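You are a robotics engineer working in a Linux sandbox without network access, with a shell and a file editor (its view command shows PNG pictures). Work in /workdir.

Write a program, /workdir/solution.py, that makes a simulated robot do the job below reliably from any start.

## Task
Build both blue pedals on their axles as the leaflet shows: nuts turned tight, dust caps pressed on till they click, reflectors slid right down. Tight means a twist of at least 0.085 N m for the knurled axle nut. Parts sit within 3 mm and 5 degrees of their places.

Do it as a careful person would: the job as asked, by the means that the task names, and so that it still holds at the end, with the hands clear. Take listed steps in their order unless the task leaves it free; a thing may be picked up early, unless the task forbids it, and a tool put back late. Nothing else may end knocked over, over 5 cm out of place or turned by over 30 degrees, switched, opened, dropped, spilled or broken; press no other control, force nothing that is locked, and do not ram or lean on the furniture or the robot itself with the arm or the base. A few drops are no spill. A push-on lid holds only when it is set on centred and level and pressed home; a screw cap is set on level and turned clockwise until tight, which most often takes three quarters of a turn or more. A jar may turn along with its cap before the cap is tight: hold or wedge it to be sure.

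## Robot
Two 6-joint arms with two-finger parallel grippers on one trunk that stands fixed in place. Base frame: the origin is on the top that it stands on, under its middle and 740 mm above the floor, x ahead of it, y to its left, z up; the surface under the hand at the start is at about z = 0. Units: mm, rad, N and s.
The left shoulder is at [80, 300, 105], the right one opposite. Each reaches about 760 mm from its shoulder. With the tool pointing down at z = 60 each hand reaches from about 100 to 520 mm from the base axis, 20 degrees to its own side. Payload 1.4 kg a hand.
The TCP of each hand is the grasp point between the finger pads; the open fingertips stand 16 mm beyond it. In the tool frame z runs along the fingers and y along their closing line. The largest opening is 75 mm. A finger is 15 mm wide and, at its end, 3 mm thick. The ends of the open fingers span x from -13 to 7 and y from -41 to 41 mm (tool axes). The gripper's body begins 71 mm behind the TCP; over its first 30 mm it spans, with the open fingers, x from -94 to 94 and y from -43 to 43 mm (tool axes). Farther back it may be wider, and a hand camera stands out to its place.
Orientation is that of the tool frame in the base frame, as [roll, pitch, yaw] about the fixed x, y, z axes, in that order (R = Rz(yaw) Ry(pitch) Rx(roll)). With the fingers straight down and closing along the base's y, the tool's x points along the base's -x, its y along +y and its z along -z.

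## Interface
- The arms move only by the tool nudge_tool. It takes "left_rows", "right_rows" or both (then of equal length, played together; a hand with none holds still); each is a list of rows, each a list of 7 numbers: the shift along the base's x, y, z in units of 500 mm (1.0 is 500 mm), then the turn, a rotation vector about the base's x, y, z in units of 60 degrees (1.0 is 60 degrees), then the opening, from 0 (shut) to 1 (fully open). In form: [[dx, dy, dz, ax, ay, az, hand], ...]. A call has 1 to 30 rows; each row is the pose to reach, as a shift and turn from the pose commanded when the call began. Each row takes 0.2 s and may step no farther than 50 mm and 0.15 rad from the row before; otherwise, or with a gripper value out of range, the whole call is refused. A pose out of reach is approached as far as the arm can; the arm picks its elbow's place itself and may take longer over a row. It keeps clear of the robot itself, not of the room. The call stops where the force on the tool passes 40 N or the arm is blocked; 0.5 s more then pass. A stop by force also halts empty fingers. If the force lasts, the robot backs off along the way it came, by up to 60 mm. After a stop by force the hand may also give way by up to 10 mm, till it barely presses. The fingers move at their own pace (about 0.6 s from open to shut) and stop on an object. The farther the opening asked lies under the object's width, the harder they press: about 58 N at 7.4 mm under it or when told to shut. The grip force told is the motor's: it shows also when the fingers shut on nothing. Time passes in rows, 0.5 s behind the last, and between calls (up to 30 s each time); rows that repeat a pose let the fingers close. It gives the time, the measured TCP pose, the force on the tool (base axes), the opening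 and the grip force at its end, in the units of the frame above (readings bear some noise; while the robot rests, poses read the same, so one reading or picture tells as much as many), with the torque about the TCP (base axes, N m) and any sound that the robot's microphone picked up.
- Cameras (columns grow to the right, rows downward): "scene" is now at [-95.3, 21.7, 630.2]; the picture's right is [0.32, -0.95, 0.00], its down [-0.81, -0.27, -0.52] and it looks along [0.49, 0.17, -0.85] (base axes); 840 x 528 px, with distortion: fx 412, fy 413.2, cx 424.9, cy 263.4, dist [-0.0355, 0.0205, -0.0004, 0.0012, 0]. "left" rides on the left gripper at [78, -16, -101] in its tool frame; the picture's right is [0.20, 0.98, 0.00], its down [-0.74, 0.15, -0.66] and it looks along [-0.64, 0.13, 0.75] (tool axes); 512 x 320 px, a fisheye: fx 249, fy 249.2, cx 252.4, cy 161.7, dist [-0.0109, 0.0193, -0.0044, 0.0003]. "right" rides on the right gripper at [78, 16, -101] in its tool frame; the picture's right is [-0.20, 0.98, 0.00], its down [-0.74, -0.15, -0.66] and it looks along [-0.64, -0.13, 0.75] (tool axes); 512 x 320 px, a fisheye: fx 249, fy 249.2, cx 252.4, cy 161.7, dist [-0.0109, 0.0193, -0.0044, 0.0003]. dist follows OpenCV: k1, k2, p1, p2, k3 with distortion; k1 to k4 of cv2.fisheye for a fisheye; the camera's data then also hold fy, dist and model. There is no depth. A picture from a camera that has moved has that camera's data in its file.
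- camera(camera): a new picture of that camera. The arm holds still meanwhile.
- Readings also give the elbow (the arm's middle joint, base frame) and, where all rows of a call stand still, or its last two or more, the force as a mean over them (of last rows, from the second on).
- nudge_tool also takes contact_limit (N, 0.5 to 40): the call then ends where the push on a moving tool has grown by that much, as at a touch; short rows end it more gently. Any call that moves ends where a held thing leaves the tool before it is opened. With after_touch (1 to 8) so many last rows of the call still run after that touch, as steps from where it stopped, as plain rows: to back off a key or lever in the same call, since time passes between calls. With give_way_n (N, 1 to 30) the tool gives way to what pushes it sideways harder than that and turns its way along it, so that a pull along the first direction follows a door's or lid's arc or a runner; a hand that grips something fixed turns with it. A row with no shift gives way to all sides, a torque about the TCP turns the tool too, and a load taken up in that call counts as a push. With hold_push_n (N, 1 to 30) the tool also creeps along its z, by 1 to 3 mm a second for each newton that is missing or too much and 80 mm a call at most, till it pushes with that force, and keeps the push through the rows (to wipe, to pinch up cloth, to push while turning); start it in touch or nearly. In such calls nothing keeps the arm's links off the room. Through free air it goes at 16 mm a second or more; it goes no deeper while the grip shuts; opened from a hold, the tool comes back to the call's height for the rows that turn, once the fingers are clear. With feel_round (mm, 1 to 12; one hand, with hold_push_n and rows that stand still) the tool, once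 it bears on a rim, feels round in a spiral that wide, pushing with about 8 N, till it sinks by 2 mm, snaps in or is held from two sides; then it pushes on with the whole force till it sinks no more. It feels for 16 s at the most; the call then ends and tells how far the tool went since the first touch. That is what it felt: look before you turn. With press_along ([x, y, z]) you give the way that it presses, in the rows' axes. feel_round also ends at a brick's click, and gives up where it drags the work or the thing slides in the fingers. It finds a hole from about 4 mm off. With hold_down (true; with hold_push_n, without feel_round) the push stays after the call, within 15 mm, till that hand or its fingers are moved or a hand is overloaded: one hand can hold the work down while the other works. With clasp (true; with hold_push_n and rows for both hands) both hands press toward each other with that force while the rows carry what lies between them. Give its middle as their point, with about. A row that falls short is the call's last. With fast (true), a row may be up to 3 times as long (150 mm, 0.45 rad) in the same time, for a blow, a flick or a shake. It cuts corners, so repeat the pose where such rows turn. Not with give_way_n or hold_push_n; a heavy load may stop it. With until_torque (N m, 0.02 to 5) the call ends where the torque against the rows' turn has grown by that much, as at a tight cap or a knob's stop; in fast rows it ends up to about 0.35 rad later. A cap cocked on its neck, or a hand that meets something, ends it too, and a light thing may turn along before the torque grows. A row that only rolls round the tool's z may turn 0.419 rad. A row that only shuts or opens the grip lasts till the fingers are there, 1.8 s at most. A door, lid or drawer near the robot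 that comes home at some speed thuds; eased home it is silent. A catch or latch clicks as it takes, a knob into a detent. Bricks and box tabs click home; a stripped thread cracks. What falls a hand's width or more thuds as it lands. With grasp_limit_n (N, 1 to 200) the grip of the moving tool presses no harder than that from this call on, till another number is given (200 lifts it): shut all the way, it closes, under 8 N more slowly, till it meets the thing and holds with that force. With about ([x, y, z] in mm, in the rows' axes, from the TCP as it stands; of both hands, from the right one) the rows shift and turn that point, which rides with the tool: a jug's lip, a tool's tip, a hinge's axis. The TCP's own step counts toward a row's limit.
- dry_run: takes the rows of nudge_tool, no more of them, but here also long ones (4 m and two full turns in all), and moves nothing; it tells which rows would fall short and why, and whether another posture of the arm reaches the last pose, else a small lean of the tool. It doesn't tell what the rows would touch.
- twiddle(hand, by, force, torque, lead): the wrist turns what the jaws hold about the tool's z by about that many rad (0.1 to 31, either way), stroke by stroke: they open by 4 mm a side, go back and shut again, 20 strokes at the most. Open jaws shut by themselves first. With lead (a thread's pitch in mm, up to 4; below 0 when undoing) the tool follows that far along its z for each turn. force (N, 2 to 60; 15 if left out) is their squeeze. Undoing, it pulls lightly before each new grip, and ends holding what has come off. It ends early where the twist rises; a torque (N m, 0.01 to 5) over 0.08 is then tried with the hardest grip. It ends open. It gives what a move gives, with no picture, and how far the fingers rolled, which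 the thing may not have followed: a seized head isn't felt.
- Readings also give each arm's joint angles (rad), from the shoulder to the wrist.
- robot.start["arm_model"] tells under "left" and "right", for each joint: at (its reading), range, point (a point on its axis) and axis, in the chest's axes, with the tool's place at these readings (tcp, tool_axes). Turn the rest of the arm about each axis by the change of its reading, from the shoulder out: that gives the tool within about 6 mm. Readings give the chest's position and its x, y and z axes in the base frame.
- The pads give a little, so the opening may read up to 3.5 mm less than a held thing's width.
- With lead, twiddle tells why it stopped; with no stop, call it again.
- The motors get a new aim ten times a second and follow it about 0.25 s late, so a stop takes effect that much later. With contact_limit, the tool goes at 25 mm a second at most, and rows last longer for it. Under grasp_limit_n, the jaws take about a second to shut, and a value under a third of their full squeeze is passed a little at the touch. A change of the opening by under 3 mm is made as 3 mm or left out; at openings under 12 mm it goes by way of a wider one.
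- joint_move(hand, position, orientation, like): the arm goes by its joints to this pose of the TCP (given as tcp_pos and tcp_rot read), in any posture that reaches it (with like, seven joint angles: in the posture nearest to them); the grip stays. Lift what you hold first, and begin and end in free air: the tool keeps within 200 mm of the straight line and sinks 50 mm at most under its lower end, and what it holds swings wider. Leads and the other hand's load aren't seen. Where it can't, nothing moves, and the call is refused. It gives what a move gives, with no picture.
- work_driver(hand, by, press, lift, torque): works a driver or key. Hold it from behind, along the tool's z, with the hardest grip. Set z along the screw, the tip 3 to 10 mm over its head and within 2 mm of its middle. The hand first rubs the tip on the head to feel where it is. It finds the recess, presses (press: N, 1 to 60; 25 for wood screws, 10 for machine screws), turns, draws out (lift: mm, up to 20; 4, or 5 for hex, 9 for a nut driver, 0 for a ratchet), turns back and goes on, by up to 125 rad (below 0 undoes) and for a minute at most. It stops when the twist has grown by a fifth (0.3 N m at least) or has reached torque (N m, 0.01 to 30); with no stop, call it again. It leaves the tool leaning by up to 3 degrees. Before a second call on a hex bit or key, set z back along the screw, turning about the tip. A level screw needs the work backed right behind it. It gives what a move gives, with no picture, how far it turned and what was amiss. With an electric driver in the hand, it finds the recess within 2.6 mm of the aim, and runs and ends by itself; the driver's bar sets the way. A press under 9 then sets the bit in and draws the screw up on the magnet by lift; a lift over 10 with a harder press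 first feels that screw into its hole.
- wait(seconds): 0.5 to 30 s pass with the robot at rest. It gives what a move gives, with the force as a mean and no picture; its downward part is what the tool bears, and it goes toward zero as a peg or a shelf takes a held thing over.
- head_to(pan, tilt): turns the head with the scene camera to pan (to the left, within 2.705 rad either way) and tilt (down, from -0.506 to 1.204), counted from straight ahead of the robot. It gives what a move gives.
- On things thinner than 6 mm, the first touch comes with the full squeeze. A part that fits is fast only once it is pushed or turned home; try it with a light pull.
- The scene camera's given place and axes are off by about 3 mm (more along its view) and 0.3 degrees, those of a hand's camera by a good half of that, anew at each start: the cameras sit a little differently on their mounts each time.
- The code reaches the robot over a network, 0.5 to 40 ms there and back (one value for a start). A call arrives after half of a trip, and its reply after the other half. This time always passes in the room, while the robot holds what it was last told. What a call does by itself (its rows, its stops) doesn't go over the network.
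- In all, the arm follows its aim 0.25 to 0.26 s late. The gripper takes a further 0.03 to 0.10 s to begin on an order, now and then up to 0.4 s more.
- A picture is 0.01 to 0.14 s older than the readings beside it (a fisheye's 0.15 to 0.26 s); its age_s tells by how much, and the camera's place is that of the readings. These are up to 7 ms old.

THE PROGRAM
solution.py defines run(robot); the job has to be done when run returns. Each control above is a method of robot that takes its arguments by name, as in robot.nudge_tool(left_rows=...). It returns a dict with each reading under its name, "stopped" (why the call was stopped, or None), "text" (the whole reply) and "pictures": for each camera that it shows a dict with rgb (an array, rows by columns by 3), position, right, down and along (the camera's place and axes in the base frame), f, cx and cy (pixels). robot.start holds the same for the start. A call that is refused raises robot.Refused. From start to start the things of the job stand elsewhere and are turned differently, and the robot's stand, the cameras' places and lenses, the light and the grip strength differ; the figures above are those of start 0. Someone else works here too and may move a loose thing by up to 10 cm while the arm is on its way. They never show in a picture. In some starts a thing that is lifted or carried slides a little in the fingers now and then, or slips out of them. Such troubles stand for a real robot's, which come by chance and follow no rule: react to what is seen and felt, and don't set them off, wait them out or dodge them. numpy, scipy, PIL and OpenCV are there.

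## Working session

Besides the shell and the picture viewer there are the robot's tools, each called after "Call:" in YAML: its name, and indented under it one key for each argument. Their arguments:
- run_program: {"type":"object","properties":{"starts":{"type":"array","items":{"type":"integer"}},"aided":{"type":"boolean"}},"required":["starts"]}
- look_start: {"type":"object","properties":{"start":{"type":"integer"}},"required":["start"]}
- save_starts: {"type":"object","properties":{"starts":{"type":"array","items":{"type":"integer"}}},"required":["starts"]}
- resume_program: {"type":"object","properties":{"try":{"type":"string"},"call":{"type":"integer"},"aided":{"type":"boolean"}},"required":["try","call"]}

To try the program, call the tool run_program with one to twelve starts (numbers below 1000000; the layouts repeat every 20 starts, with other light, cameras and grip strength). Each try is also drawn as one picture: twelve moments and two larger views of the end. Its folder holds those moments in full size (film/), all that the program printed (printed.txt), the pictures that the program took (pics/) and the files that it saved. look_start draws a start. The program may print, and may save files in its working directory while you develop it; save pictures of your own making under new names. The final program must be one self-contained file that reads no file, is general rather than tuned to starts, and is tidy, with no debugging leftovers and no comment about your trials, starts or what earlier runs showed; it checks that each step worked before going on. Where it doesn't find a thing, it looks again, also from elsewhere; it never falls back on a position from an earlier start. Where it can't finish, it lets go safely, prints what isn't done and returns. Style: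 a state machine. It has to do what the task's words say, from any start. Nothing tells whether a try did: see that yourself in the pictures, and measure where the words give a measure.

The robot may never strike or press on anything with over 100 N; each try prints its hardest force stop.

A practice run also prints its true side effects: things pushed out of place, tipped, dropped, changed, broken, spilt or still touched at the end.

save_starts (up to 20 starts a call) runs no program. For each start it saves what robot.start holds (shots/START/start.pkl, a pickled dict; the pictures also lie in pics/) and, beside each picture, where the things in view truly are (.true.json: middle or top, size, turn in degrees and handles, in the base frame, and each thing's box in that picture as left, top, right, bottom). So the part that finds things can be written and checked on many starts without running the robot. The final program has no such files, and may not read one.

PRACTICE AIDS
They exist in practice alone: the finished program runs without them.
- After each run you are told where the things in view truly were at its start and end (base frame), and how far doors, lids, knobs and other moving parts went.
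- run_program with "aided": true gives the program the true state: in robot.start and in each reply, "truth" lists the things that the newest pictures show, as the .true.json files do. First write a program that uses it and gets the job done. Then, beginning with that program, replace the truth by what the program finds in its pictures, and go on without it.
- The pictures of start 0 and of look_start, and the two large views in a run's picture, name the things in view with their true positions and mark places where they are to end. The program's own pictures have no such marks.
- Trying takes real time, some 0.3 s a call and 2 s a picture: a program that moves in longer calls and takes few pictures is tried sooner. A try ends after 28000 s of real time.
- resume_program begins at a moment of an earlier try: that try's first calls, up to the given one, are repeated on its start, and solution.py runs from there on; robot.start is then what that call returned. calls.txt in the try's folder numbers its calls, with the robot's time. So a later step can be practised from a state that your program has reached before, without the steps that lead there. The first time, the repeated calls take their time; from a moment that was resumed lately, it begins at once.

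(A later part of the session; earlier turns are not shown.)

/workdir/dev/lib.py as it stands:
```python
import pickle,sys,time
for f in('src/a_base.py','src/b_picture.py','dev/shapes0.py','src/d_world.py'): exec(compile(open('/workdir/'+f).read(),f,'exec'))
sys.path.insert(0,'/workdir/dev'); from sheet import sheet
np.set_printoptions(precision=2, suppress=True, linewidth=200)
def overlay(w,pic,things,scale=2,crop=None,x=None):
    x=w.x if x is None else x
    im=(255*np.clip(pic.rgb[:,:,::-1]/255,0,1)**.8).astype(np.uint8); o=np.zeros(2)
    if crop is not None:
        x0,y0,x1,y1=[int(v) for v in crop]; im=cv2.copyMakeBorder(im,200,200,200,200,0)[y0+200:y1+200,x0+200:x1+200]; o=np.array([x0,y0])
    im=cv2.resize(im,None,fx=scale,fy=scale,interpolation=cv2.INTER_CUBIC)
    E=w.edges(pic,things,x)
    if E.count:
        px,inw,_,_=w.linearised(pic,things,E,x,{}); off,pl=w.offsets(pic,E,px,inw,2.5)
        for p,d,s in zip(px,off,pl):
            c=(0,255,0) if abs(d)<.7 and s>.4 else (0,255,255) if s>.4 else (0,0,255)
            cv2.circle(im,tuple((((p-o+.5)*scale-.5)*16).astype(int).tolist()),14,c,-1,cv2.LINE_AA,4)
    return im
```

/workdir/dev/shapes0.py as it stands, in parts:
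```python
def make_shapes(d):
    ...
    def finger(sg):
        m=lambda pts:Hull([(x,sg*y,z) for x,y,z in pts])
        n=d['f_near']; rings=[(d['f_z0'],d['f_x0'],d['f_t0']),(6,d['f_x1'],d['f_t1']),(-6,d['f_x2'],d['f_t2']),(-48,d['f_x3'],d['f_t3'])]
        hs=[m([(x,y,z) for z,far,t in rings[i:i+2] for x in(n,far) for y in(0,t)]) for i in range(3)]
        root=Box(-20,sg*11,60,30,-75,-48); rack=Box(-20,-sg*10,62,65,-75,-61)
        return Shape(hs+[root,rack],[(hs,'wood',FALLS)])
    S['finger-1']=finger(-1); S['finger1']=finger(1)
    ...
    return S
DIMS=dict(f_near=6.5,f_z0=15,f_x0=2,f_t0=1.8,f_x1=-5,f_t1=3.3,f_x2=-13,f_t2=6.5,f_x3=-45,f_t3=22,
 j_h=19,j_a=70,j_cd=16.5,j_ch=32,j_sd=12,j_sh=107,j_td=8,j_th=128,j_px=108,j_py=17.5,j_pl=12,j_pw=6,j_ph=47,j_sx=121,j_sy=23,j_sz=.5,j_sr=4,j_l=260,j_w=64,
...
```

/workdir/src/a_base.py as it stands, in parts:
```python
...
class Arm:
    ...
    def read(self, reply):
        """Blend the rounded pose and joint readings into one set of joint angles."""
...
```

View /workdir/v/a.png

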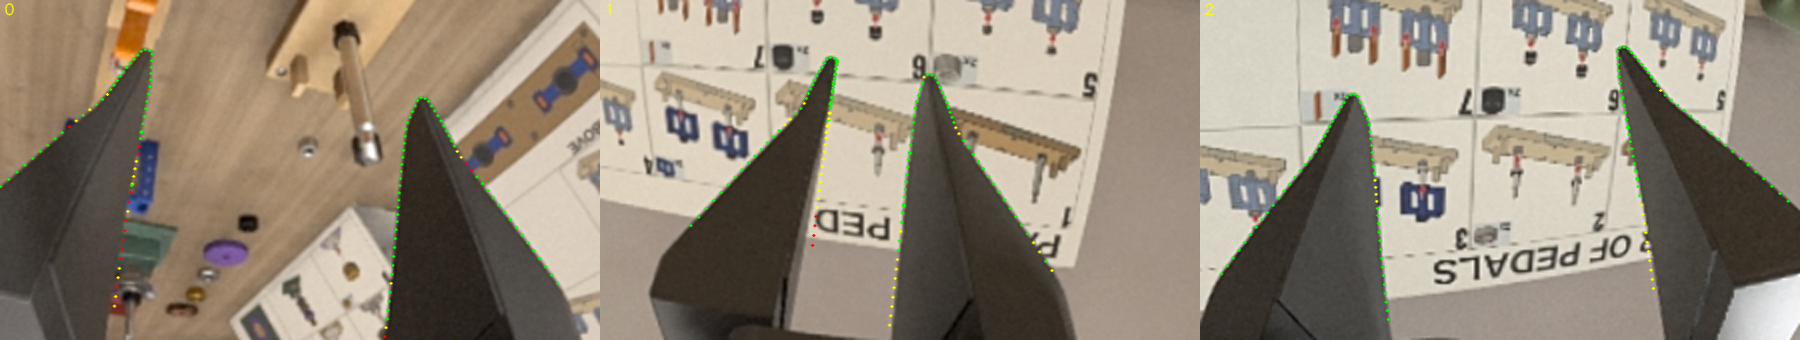

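```bash
cd /workdir; python3 - <<'E'
s=open('dev/shapes0.py').read()
s=s.replace("n=d['f_near']; rings=[(d['f_z0'],d['f_x0'],d['f_t0']),(6,d['f_x1'],d['f_t1']),(-6,d['f_x2'],d['f_t2']),(-48,d['f_x3'],d['f_t3'])]","n=7; rings=[(16,d['f_x0'],d['f_t0']),(6,d['f_x1'],d['f_t1']),(-10,d['f_x2'],d['f_t2']),(-48,-53,23.5)]")
s=s.replace("[(hs,'wood',FALLS)])","[(hs[:2],'wood',FALLS)])").replace("f_near=6.5,f_z0=15,f_x0=2,f_t0=1.8,f_x1=-5,f_t1=3.3,f_x2=-13,f_t2=6.5,f_x3=-45,f_t3=22,","f_x0=-3.4,f_t0=2.6,f_x1=-13,f_t1=4.6,f_x2=-24.5,f_t2=6.6,")
open('dev/shapes0.py','w').write(s)
E
export OMP_NUM_THREADS=1 OPENBLAS_NUM_THREADS=1; python3 dev/fitfing.py | tail -7
```

```text
6 0.12 0.94 [ -3.57   2.73 -13.     4.55 -25.13   7.37]
7 0.12 0.94 [ -3.56   2.73 -12.99   4.55 -25.12   7.37]
['f_x0', 'f_t0', 'f_x1', 'f_t1', 'f_x2', 'f_t2'] [0.23 0.06 0.17 0.05 0.24 0.05]
left [ 1.33 -1.72  2.36  0.55  0.7   0.31] [1.06 0.98 2.04 0.38 0.48 0.5 ]
right [ 0.4   0.33  0.15 -0.21  0.22 -0.47] [0.82 1.1  2.05 0.45 0.35 0.86]
post sd [0.42 0.41 0.28 2.87 2.85 2.22]
by z [(-44, np.float64(nan)), (-36, np.float64(nan)), (-28, np.float64(nan)), (-20, np.float64(nan)), (-12, np.float64(0.12)), (-4, np.float64(0.14)), (4, np.float64(0.12)), (12, np.float64(0.11))]
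numpy/_core/fromnumeric.py:3860: RuntimeWarning: Mean of empty slice.
  return _methods._mean(a, axis=axis, dtype=dtype,
numpy/_core/_methods.py:144: RuntimeWarning: invalid value encountered in scalar divide
  ret = ret.dtype.type(ret / rcount)
```

```bash
cd /workdir && ls -la . src dev data | head -100 && wc -l src/*.py dev/*.py
```

```text
.:
total 52
drwxr-xr-x 10 agent agent 4096 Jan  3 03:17 .
drwxr-xr-x 22 root  root  4096 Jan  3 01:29 ..
drwxr-xr-x  2 agent agent 4096 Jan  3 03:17 data
drwxr-xr-x  2 agent agent 4096 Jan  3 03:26 dev
drwxr-xr-x  2 agent agent 4096 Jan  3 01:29 pics
drwxr-xr-x 30 agent agent 4096 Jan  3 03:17 runs
drwxr-xr-x 22 agent agent 4096 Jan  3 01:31 shots
-rw-r--r--  1 agent agent 8989 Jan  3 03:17 solution.py
drwxr-xr-x  2 agent agent 4096 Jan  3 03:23 src
drwxr-xr-x  3 agent agent 4096 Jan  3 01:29 start0
drwxr-xr-x  2 agent agent 4096 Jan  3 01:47 v

data:
total 8
drwxr-xr-x  2 agent agent 4096 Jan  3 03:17 .
drwxr-xr-x 10 agent agent 4096 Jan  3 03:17 ..
lrwxrwxrwx  1 agent agent   24 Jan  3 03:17 s0 -> /workdir/runs/008_start0
lrwxrwxrwx  1 agent agent   24 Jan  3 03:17 s1 -> /workdir/runs/008_start1
lrwxrwxrwx  1 agent agent   25 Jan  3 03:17 s10 -> /workdir/runs/009_start10
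lrwxrwxrwx  1 agent agent   25 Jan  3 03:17 s11 -> /workdir/runs/009_start11
lrwxrwxrwx  1 agent agent   25 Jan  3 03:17 s12 -> /workdir/runs/009_start12
lrwxrwxrwx  1 agent agent   25 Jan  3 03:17 s13 -> /workdir/runs/009_start13
lrwxrwxrwx  1 agent agent   25 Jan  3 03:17 s14 -> /workdir/runs/009_start14
lrwxrwxrwx  1 agent agent   25 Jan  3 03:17 s15 -> /workdir/runs/009_start15
lrwxrwxrwx  1 agent agent   25 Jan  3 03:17 s16 -> /workdir/runs/009_start16
lrwxrwxrwx  1 agent agent   25 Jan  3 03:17 s17 -> /workdir/runs/009_start17
lrwxrwxrwx  1 agent agent   25 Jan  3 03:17 s18 -> /workdir/runs/009_start18
lrwxrwxrwx  1 agent agent   25 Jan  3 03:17 s19 -> /workdir/runs/009_start19
lrwxrwxrwx  1 agent agent   24 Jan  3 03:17 s2 -> /workdir/runs/008_start2
lrwxrwxrwx  1 agent agent   24 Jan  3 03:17 s3 -> /workdir/runs/008_start3
lrwxrwxrwx  1 agent agent   24 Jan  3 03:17 s4 -> /workdir/runs/008_start4
lrwxrwxrwx  1 agent agent   24 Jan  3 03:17 s5 -> /workdir/runs/008_start5
lrwxrwxrwx  1 agent agent   24 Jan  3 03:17 s6 -> /workdir/runs/008_start6
lrwxrwxrwx  1 agent agent   24 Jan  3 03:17 s7 -> /workdir/runs/008_start7
lrwxrwxrwx  1 agent agent   24 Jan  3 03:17 s8 -> /workdir/runs/008_start8
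lrwxrwxrwx  1 agent agent   24 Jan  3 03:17 s9 -> /workdir/runs/008_start9

dev:
total 156
drwxr-xr-x  2 agent agent  4096 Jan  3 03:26 .
drwxr-xr-x 10 agent agent  4096 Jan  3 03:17 ..
-rw-r--r--  1 agent agent  2168 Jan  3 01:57 an1.py
-rw-r--r--  1 agent agent  3285 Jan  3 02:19 an2.py
-rw-r--r--  1 agent agent  2456 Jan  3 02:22 an3.py
-rw-r--r--  1 agent agent  1189 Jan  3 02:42 an4.py
-rw-r--r--  1 agent agent   984 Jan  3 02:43 an5.py
-rw-r--r--  1 agent agent   830 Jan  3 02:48 an6.py
-rw-r--r--  1 agent agent   799 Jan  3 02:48 an7.py
-rw-r--r--  1 agent agent  2744 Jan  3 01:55 ba.py
-rw-r--r--  1 agent agent  1760 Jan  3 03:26 dims.json
-rw-r--r--  1 agent agent  1925 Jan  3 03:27 dims_new.json
-rw-r--r--  1 agent agent  1206 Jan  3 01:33 e1.py
-rw-r--r--  1 agent agent  1340 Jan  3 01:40 e2.py
-rw-r--r--  1 agent agent  1070 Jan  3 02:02 e3.py
-rw-r--r--  1 agent agent  1152 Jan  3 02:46 e4.py
-rw-r--r--  1 agent agent   838 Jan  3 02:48 e5.py
-rw-r--r--  1 agent agent  1002 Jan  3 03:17 e6.py
-rw-r--r--  1 agent agent  1975 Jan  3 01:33 exlib.py
-rw-r--r--  1 agent agent  1274 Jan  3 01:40 exlib2.py
-rw-r--r--  1 agent agent   594 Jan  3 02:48 fake.py
-rw-r--r--  1 agent agent  4009 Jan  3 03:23 fitdims.py
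-rw-r--r--  1 agent agent  3120 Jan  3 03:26 fitfing.py
-rw-r--r--  1 agent agent 15149 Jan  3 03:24 fitted.pkl
-rw-r--r--  1 agent agent   808 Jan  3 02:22 gauge.py
-rw-r--r--  1 agent agent  1732 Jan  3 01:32 geo.py
-rw-r--r--  1 agent agent  1798 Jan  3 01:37 kin.py
-rw-r--r--  1 agent agent  1050 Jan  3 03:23 lib.py
-rw-r--r--  1 agent agent  1745 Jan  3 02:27 ortho.py
-rw-r--r--  1 agent agent  1408 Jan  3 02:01 plot.py
-rw-r--r--  1 agent agent  2403 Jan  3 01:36 pnpbox.py
-rw-r--r--  1 agent agent  3799 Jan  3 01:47 sfm.py
-rw-r--r--  1 agent agent  3476 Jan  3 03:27 shapes0.py
-rw-r--r--  1 agent agent   861 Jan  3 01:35 sheet.py
-rw-r--r--  1 agent agent  1676 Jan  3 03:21 tri.py
-rw-r--r--  1 agent agent  1526 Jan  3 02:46 xl.py

src:
total 48
drwxr-xr-x  2 agent agent  4096 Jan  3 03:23 .
drwxr-xr-x 10 agent agent  4096 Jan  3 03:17 ..
-rw-r--r--  1 agent agent  6542 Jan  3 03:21 a_base.py
-rw-r--r--  1 agent agent  8730 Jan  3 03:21 b_picture.py
-rw-r--r--  1 agent agent 17204 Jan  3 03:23 d_world.py
  175 src/a_base.py
  193 src/b_picture.py
  311 src/d_world.py
   38 dev/an1.py
   45 dev/an2.py
   35 dev/an3.py
   18 dev/an4.py
   16 dev/an5.py
   15 dev/an6.py
   12 dev/an7.py
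   37 dev/ba.py
   25 dev/e1.py
   25 dev/e2.py
   20 dev/e3.py
   21 dev/e4.py
   12 dev/e5.py
   17 dev/e6.py
   38 dev/exlib.py
   23 dev/exlib2.py
   11 dev/fake.py
   55 dev/fitdims.py
   47 dev/fitfing.py
   11 dev/gauge.py
   36 dev/geo.py
   33 dev/kin.py
   17 dev/lib.py
   26 dev/ortho.py
   21 dev/plot.py
   42 dev/pnpbox.py
   68 dev/sfm.py
   37 dev/shapes0.py
   15 dev/sheet.py
   24 dev/tri.py
   29 dev/xl.py
 1548 total
```

```bash
cd /workdir && cat src/a_base.py src/b_picture.py
```

```text
import cv2
import numpy as np
from scipy.ndimage import gaussian_filter1d
from scipy.spatial import ConvexHull
from scipy.spatial.transform import Rotation

SIDES = ("left", "right")
UP = np.array([0.0, 0.0, 1.0])


# ---------------------------------------------------------------- poses

def turn(vector):
    """Rotation matrix of a rotation vector."""
    return cv2.Rodrigues(np.array(vector, float))[0]


def turn_of(matrix):
    """Rotation vector of a rotation matrix."""
    return Rotation.from_matrix(matrix[:3, :3]).as_rotvec()


def frame(position=(0, 0, 0), rotation=None):
    pose = np.eye(4)
    pose[:3, 3] = position
    if rotation is not None:
        pose[:3, :3] = rotation
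    return pose


def upright(x, y, z=0.0, yaw=0.0):
    return frame((x, y, z), turn(UP * yaw))


def nudged(six):
    return frame(six[:3], turn(six[3:]))


def inverse(pose):
    return frame(-pose[:3, :3].T @ pose[:3, 3], pose[:3, :3].T)


def carry(pose, points):
    return np.asarray(points, float) @ pose[:3, :3].T + pose[:3, 3]


def shifted(pose, shift):
    return frame(pose[:3, 3] + shift, pose[:3, :3])


def difference(goal, pose):
    """Shift and turn, in outer axes, that lead from pose to goal."""
    return np.r_[goal[:3, 3] - pose[:3, 3], turn_of(goal[:3, :3] @ pose[:3, :3].T)]


def between(first, last, share):
    step = difference(last, first) * share
    return frame(first[:3, 3] + step[:3], turn(step[3:]) @ first[:3, :3])


def yaw_of(pose):
    return np.arctan2(pose[1, 0], pose[0, 0])


def wrapped(angle, period=2 * np.pi):
    return (angle + period / 2) % period - period / 2


def unit(vectors):
    return vectors / (np.linalg.norm(vectors, axis=-1, keepdims=True) + 1e-12)


def tool_axes(heading, lean, roll=0.0):
    """Fingers down, leaning out toward heading, then rolled about themselves."""
    return turn(UP * heading) @ turn((0, -lean, 0)) @ np.diag([-1.0, 1, -1]) @ turn(UP * roll)


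# ---------------------------------------------------------------- arms

class Arm:
    """Kinematics of one arm, its readings and the command that it was last given."""

    JOINTS = [0, 1, 3, 4, 5, 6]
    STIFFNESS = np.array([80.0, 80, 80, 10, 10, 10])
    FRICTION = np.array([8.0, 23, 21, 24, 17, 15]) / 1000
    SAG = np.array([0.0, 0, 4, 0, 0, 0]) / 1000

    def __init__(self, start, side):
        model = start["arm_model"][side]
        chest = np.array(start["chest position"], float).round()
        self.side = side
        self.home = np.array(model["at"])[self.JOINTS]
        self.limits = np.array(model["range"])[self.JOINTS]
        self.points = np.array(model["point"])[self.JOINTS] + chest
        self.axes = unit(np.array(model["axis"])[self.JOINTS])
        self.rest = frame(np.array(model["tcp"]) + chest,
                          Rotation.from_matrix(np.array(model["tool_axes"]).T).as_matrix())
        self.foot = self.points[0]
        self.read(start)
        self.command = self.q.copy()
        self.opening = self.width

    def chain(self, q):
        """Tool pose, and each joint's axis and place."""
        rotation, shift = np.eye(3), np.zeros(3)
        axes, points = np.empty((6, 3)), np.empty((6, 3))
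        for i in range(6):
            axes[i] = rotation @ self.axes[i]
            points[i] = rotation @ self.points[i] + shift
            rotation = rotation @ turn(self.axes[i] * (q[i] - self.home[i]))
            shift = points[i] - rotation @ self.points[i]
        return frame(shift, rotation) @ self.rest, axes, points

    def pose(self, q):
        return self.chain(q)[0]

    def jacobian(self, q, point=None):
        tool, axes, points = self.chain(q)
        point = tool[:3, 3] if point is None else point
        return np.vstack([np.cross(axes, point - points).T, axes.T])

    def joints_for(self, goal, q=None):
        """Joint angles that reach a pose, or None."""
        if q is None:
            heading = np.arctan2(*(goal[:3, 3] - self.foot)[1::-1])
            roll = wrapped(np.arctan2(-goal[1, 0], -goal[0, 0]) - heading)
            q = self.home.copy()
            q[0], q[5] = heading * self.axes[0, 2], roll * np.sign(self.axes[5, 2])
        for _ in range(40):
            tool, axes, points = self.chain(q)
            error = difference(goal, tool)
            if np.abs(error[:3]).max() < 2e-3 and np.abs(error[3:]).max() < 2e-5:
                return q
            jacobian = np.vstack([np.cross(axes, tool[:3, 3] - points).T, axes.T])
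            step = np.linalg.lstsq(jacobian, error, rcond=None)[0]
            q = q + step * min(1.0, 0.4 / np.abs(step).max())
        return None

    def room(self, q):
        """Distance of the nearest joint from its limit."""
        return -1.0 if q is None else min((q - self.limits[:, 0]).min(), (self.limits[:, 1] - q).min())

    def weight_torque(self, q):
        tool, axes, points = self.chain(q)
        masses = ((1, 1.3, (points[1] + points[2]) / 2), (2, 1.0, (points[2] + points[3]) / 2),
                  (3, 0.45, (points[3] + points[4]) / 2), (4, 0.4, points[5]),
                  (5, 0.7, carry(tool, (-25, 0, -105))))
        torque = np.zeros(6)
        for link, mass, centre in masses:
            lever = centre - points[:link + 1]
            torque[:link + 1] += mass * 9.81e-3 * (axes[:link + 1, 1] * lever[:, 0] - axes[:link + 1, 0] * lever[:, 1])
        return torque

    def read(self, reply):
        """Blend the rounded pose and joint readings into one set of joint angles."""
        told = frame(reply[self.side + "_tcp_pos"],
                     Rotation.from_euler("xyz", reply[self.side + "_tcp_rot"]).as_matrix())
        q = np.array(reply[self.side + "_joint angles"], float)[self.JOINTS]
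        weights = 1 / np.r_[[0.12] * 3, [0.0008] * 3, [0.0006] * 6]
        rows = np.vstack([self.jacobian(q), np.eye(6)]) * weights[:, None]
        error = np.r_[difference(told, self.pose(q)), np.zeros(6)] * weights
        self.q = q + np.linalg.lstsq(rows, error, rcond=None)[0]
        self.width = float(reply[self.side + "_width"])
        self.grip = float(reply[self.side + "_gripper_force"])

    @property
    def lag(self):
        return self.q - self.command

    def rows(self, commands, openings):
        """Rows of nudge_tool for a list of joint commands."""
        origin = self.pose(self.command)
        scale = np.r_[[500.0] * 3, [np.radians(60)] * 3]
        return [(difference(self.pose(q), origin) / scale).tolist() + [float(np.clip(opening / 75, 0, 1))]
                for q, opening in zip(commands, openings)]


# ---------------------------------------------------------------- pictures

class Picture:
    """One camera picture: its lens, and colour channels scaled by the colour of the table."""

    TABLE = np.array([150.0, 120.0, 90.0])
    CHANNELS = {"light": (0.35, 0.45, 0.2), "wood": (1.0, 0.0, -0.5), "blue": (-0.6, 0.0, 0.6),
                "orange": (0.9, -1.2, 0.0), "red": (0.5, -1.0, 0.5), "green": (-0.5, 1.0, -0.5)}

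    def __init__(self, name, data):
        self.name = name
        self.rgb = np.asarray(data["rgb"], np.float32)
        self.size = np.array(self.rgb.shape[1::-1])
        self.focal = np.array([data["f"], data.get("fy", data["f"])], float)
        self.centre = np.array([data["cx"], data["cy"]], float)
        self.dist = np.r_[np.array(data.get("dist", []), float), np.zeros(5)]
        self.fisheye = data.get("model") == "fisheye"
        axes = np.array([data["right"], data["down"], data["along"]], float).T
        self.told = frame(data["position"], Rotation.from_matrix(axes).as_matrix())
        self.planes = {}

    def distort(self, flat):
        k, (x, y), r2 = self.dist, flat.T, (flat ** 2).sum(1)
        if self.fisheye:
            return flat * (1 + r2 * (k[0] + r2 * (k[1] + r2 * (k[2] + r2 * k[3]))))[:, None]
        skew = np.c_[2 * k[2] * x * y + k[3] * (r2 + 2 * x * x), k[2] * (r2 + 2 * y * y) + 2 * k[3] * x * y]
        return flat * (1 + r2 * (k[0] + r2 * (k[1] + r2 * k[4])))[:, None] + skew

    def pixels(self, points):
        """Pixels of points in the camera's axes."""
        if self.fisheye:
            radius = np.hypot(points[:, 0], points[:, 1]) + 1e-9
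            flat = points[:, :2] * (np.minimum(np.arctan2(radius, points[:, 2]), 1.5) / radius)[:, None]
        else:
            flat = np.clip(points[:, :2] / np.maximum(points[:, 2:], 1e-3), -2, 2)
        return self.distort(flat) * self.focal + self.centre

    def rays(self, pixels):
        """Unit rays, in the camera's axes, through pixels."""
        seen = (np.asarray(pixels, float) - self.centre) / self.focal
        flat = seen.copy()
        for _ in range(4):
            flat += seen - self.distort(flat)
        if self.fisheye:
            angle = np.linalg.norm(flat, axis=1)
            return np.c_[flat * np.sinc(angle / np.pi)[:, None], np.cos(angle)]
        return unit(np.c_[flat, np.ones(len(flat))])

    def shows(self, pixels, margin=5):
        inside = ((pixels > margin) & (pixels < self.size - 1 - margin)).all(1)
        if self.fisheye:
            inside &= np.linalg.norm((pixels - self.centre) / self.focal, axis=1) < 1.0
        return inside

    def balance(self, table_colour):
        self.rgb = self.rgb * (self.TABLE / np.maximum(table_colour, 10)).astype(np.float32)

    def plane(self, channel, blur=0.0):
        if (channel, blur) not in self.planes:
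            plane = self.rgb @ np.float32(self.CHANNELS[channel])
            self.planes[channel, blur] = cv2.GaussianBlur(plane, (0, 0), blur) if blur else plane
        return self.planes[channel, blur]


def sampled(image, pixels):
    """Values of an image at a two-dimensional array of pixels."""
    return cv2.remap(image, pixels.astype(np.float32), None, cv2.INTER_LINEAR, borderMode=cv2.BORDER_REPLICATE)


# ---------------------------------------------------------------- shapes

SPACING = 2.0


def segment(first, last):
    """Points, directions and statistical weights along a straight edge."""
    first, last = np.array(first, float), np.array(last, float)
    length = np.linalg.norm(last - first)
    count = int(np.clip(length / SPACING + 0.3, 2, 14 + length / 8))
    share = (np.arange(count)[:, None] + 0.5) / count
    weight = min(0.5 + length / 15, 3.0) / count
    return np.c_[first + (last - first) * share, np.tile(unit(last - first), (count, 1)), np.full(count, weight)]


def circle(x, y, z, radius):
    count = 32 if radius > 5 else 16
    angle = np.arange(count) * 2 * np.pi / count
    cos, sin, one = np.cos(angle), np.sin(angle), np.ones(count)
    return np.c_[x + radius * cos, y + radius * sin, z * one, -sin, cos, 0 * one, one / 5]


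def rectangle(x, y, z, length, width):
    corners = [(x + i * length / 2, y + j * width / 2, z) for i, j in ((-1, -1), (1, -1), (1, 1), (-1, 1))]
    return np.vstack([segment(corners[i - 1], corners[i]) for i in range(4)])


class Hull:
    """A convex solid."""

    def __init__(self, corners):
        self.corners = np.array(corners, float)
        hull = ConvexHull(self.corners)
        self.planes = np.unique(hull.equations.round(6), axis=0)
        creases = {tuple(sorted(np.delete(facet, k)))
                   for facet, beside, plane in zip(hull.simplices, hull.neighbors, hull.equations)
                   for k in range(3) if plane[:3] @ hull.equations[beside[k], :3] < 0.9999}
        self.edges = np.vstack([segment(*self.corners[list(pair)]) for pair in sorted(creases)])

    def trace(self, eye):
        return self.edges

    def hit(self, eye, rays):
        """How far each ray goes till it enters the solid."""
        slope = rays @ self.planes[:, :3].T
        reach = -(self.planes[:, :3] @ eye + self.planes[:, 3]) / np.where(slope == 0, 1e-12, slope)
        enter = np.where(slope < 0, reach, 0).max(1)
        return np.where(enter < np.where(slope >= 0, reach, np.inf).min(1), enter, np.inf)

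    def distance(self, points):
        return (points @ self.planes[:, :3].T + self.planes[:, 3]).max(1)


class Box(Hull):
    def __init__(self, x, y, length, width, low, high):
        super().__init__([(x + i * length / 2, y + j * width / 2, z)
                          for i in (-1, 1) for j in (-1, 1) for z in (low, high)])
        self.middle = np.array([x, y, (low + high) / 2])
        self.half = np.array([length, width, high - low]) / 2

    def distance(self, points):
        beyond = np.abs(points - self.middle) - self.half
        return np.linalg.norm(np.maximum(beyond, 0), axis=1) + np.minimum(beyond.max(1), 0)


class Rod:
    """An upright cylinder."""

    def __init__(self, x, y, diameter, low, high):
        self.middle, self.radius, self.low, self.high = np.array([x, y], float), diameter / 2, low, high
        self.edges = np.vstack([circle(x, y, z, self.radius) for z in (low, high)])
        self.corners = self.edges[:, :3]

    def trace(self, eye):
        away = eye[:2] - self.middle
        spread = np.arccos(min(1.0, self.radius / (np.linalg.norm(away) + 1e-9)))
        angles = np.arctan2(away[1], away[0]) + np.array([-spread, spread])
        sides = self.middle + self.radius * np.c_[np.cos(angles), np.sin(angles)]
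        return np.vstack([self.edges] + [segment((*side, self.low), (*side, self.high)) for side in sides])

    def hit(self, eye, rays):
        away = eye[:2] - self.middle
        square = (rays[:, :2] ** 2).sum(1) + 1e-12
        nearest = -(rays[:, :2] @ away) / square
        chord = nearest ** 2 - (away @ away - self.radius ** 2) / square
        half = np.sqrt(np.maximum(chord, 0))
        ends = (np.array([[self.low], [self.high]]) - eye[2]) / np.where(rays[:, 2] == 0, 1e-12, rays[:, 2])
        enter = np.maximum(np.maximum(nearest - half, ends.min(0)), 0)
        return np.where((chord > 0) & (enter < np.minimum(nearest + half, ends.max(0))), enter, np.inf)

    def distance(self, points):
        beyond = np.c_[np.linalg.norm(points[:, :2] - self.middle, axis=1) - self.radius,
                       np.abs(points[:, 2] - (self.low + self.high) / 2) - (self.high - self.low) / 2]
        return np.linalg.norm(np.maximum(beyond, 0), axis=1) + np.minimum(beyond.max(1), 0)


RISES, FALLS, CHANGES, STRIPE = 1, -1, 0, 2


class Shape:
    """Solids, and the edges by which a picture shows them.

    An outline is (solids, channel, kind); a mark is (loop on a level face, channel, kind).
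    The kind tells what the channel does on the way in across the edge.
    """

    def __init__(self, solids, outlines=(), marks=()):
        self.solids, self.outlines, self.marks = solids, outlines, marks
        self.corners = np.vstack([solid.corners for solid in solids])
        self.middle = (self.corners.min(0) + self.corners.max(0)) / 2
        self.reach = np.linalg.norm(self.corners - self.middle, axis=1).max()
        self.height = self.corners[:, 2].max()

    def hit(self, eye, rays, solids=None):
        depth = np.full(len(rays), np.inf)
        near = np.linalg.norm(np.cross(rays, self.middle - eye), axis=1) < self.reach
        if near.any():
            depth[near] = np.min([solid.hit(eye, rays[near]) for solid in solids or self.solids], axis=0)
        return depth

    def distance(self, points):
        return np.min([solid.distance(points) for solid in self.solids], axis=0)
```

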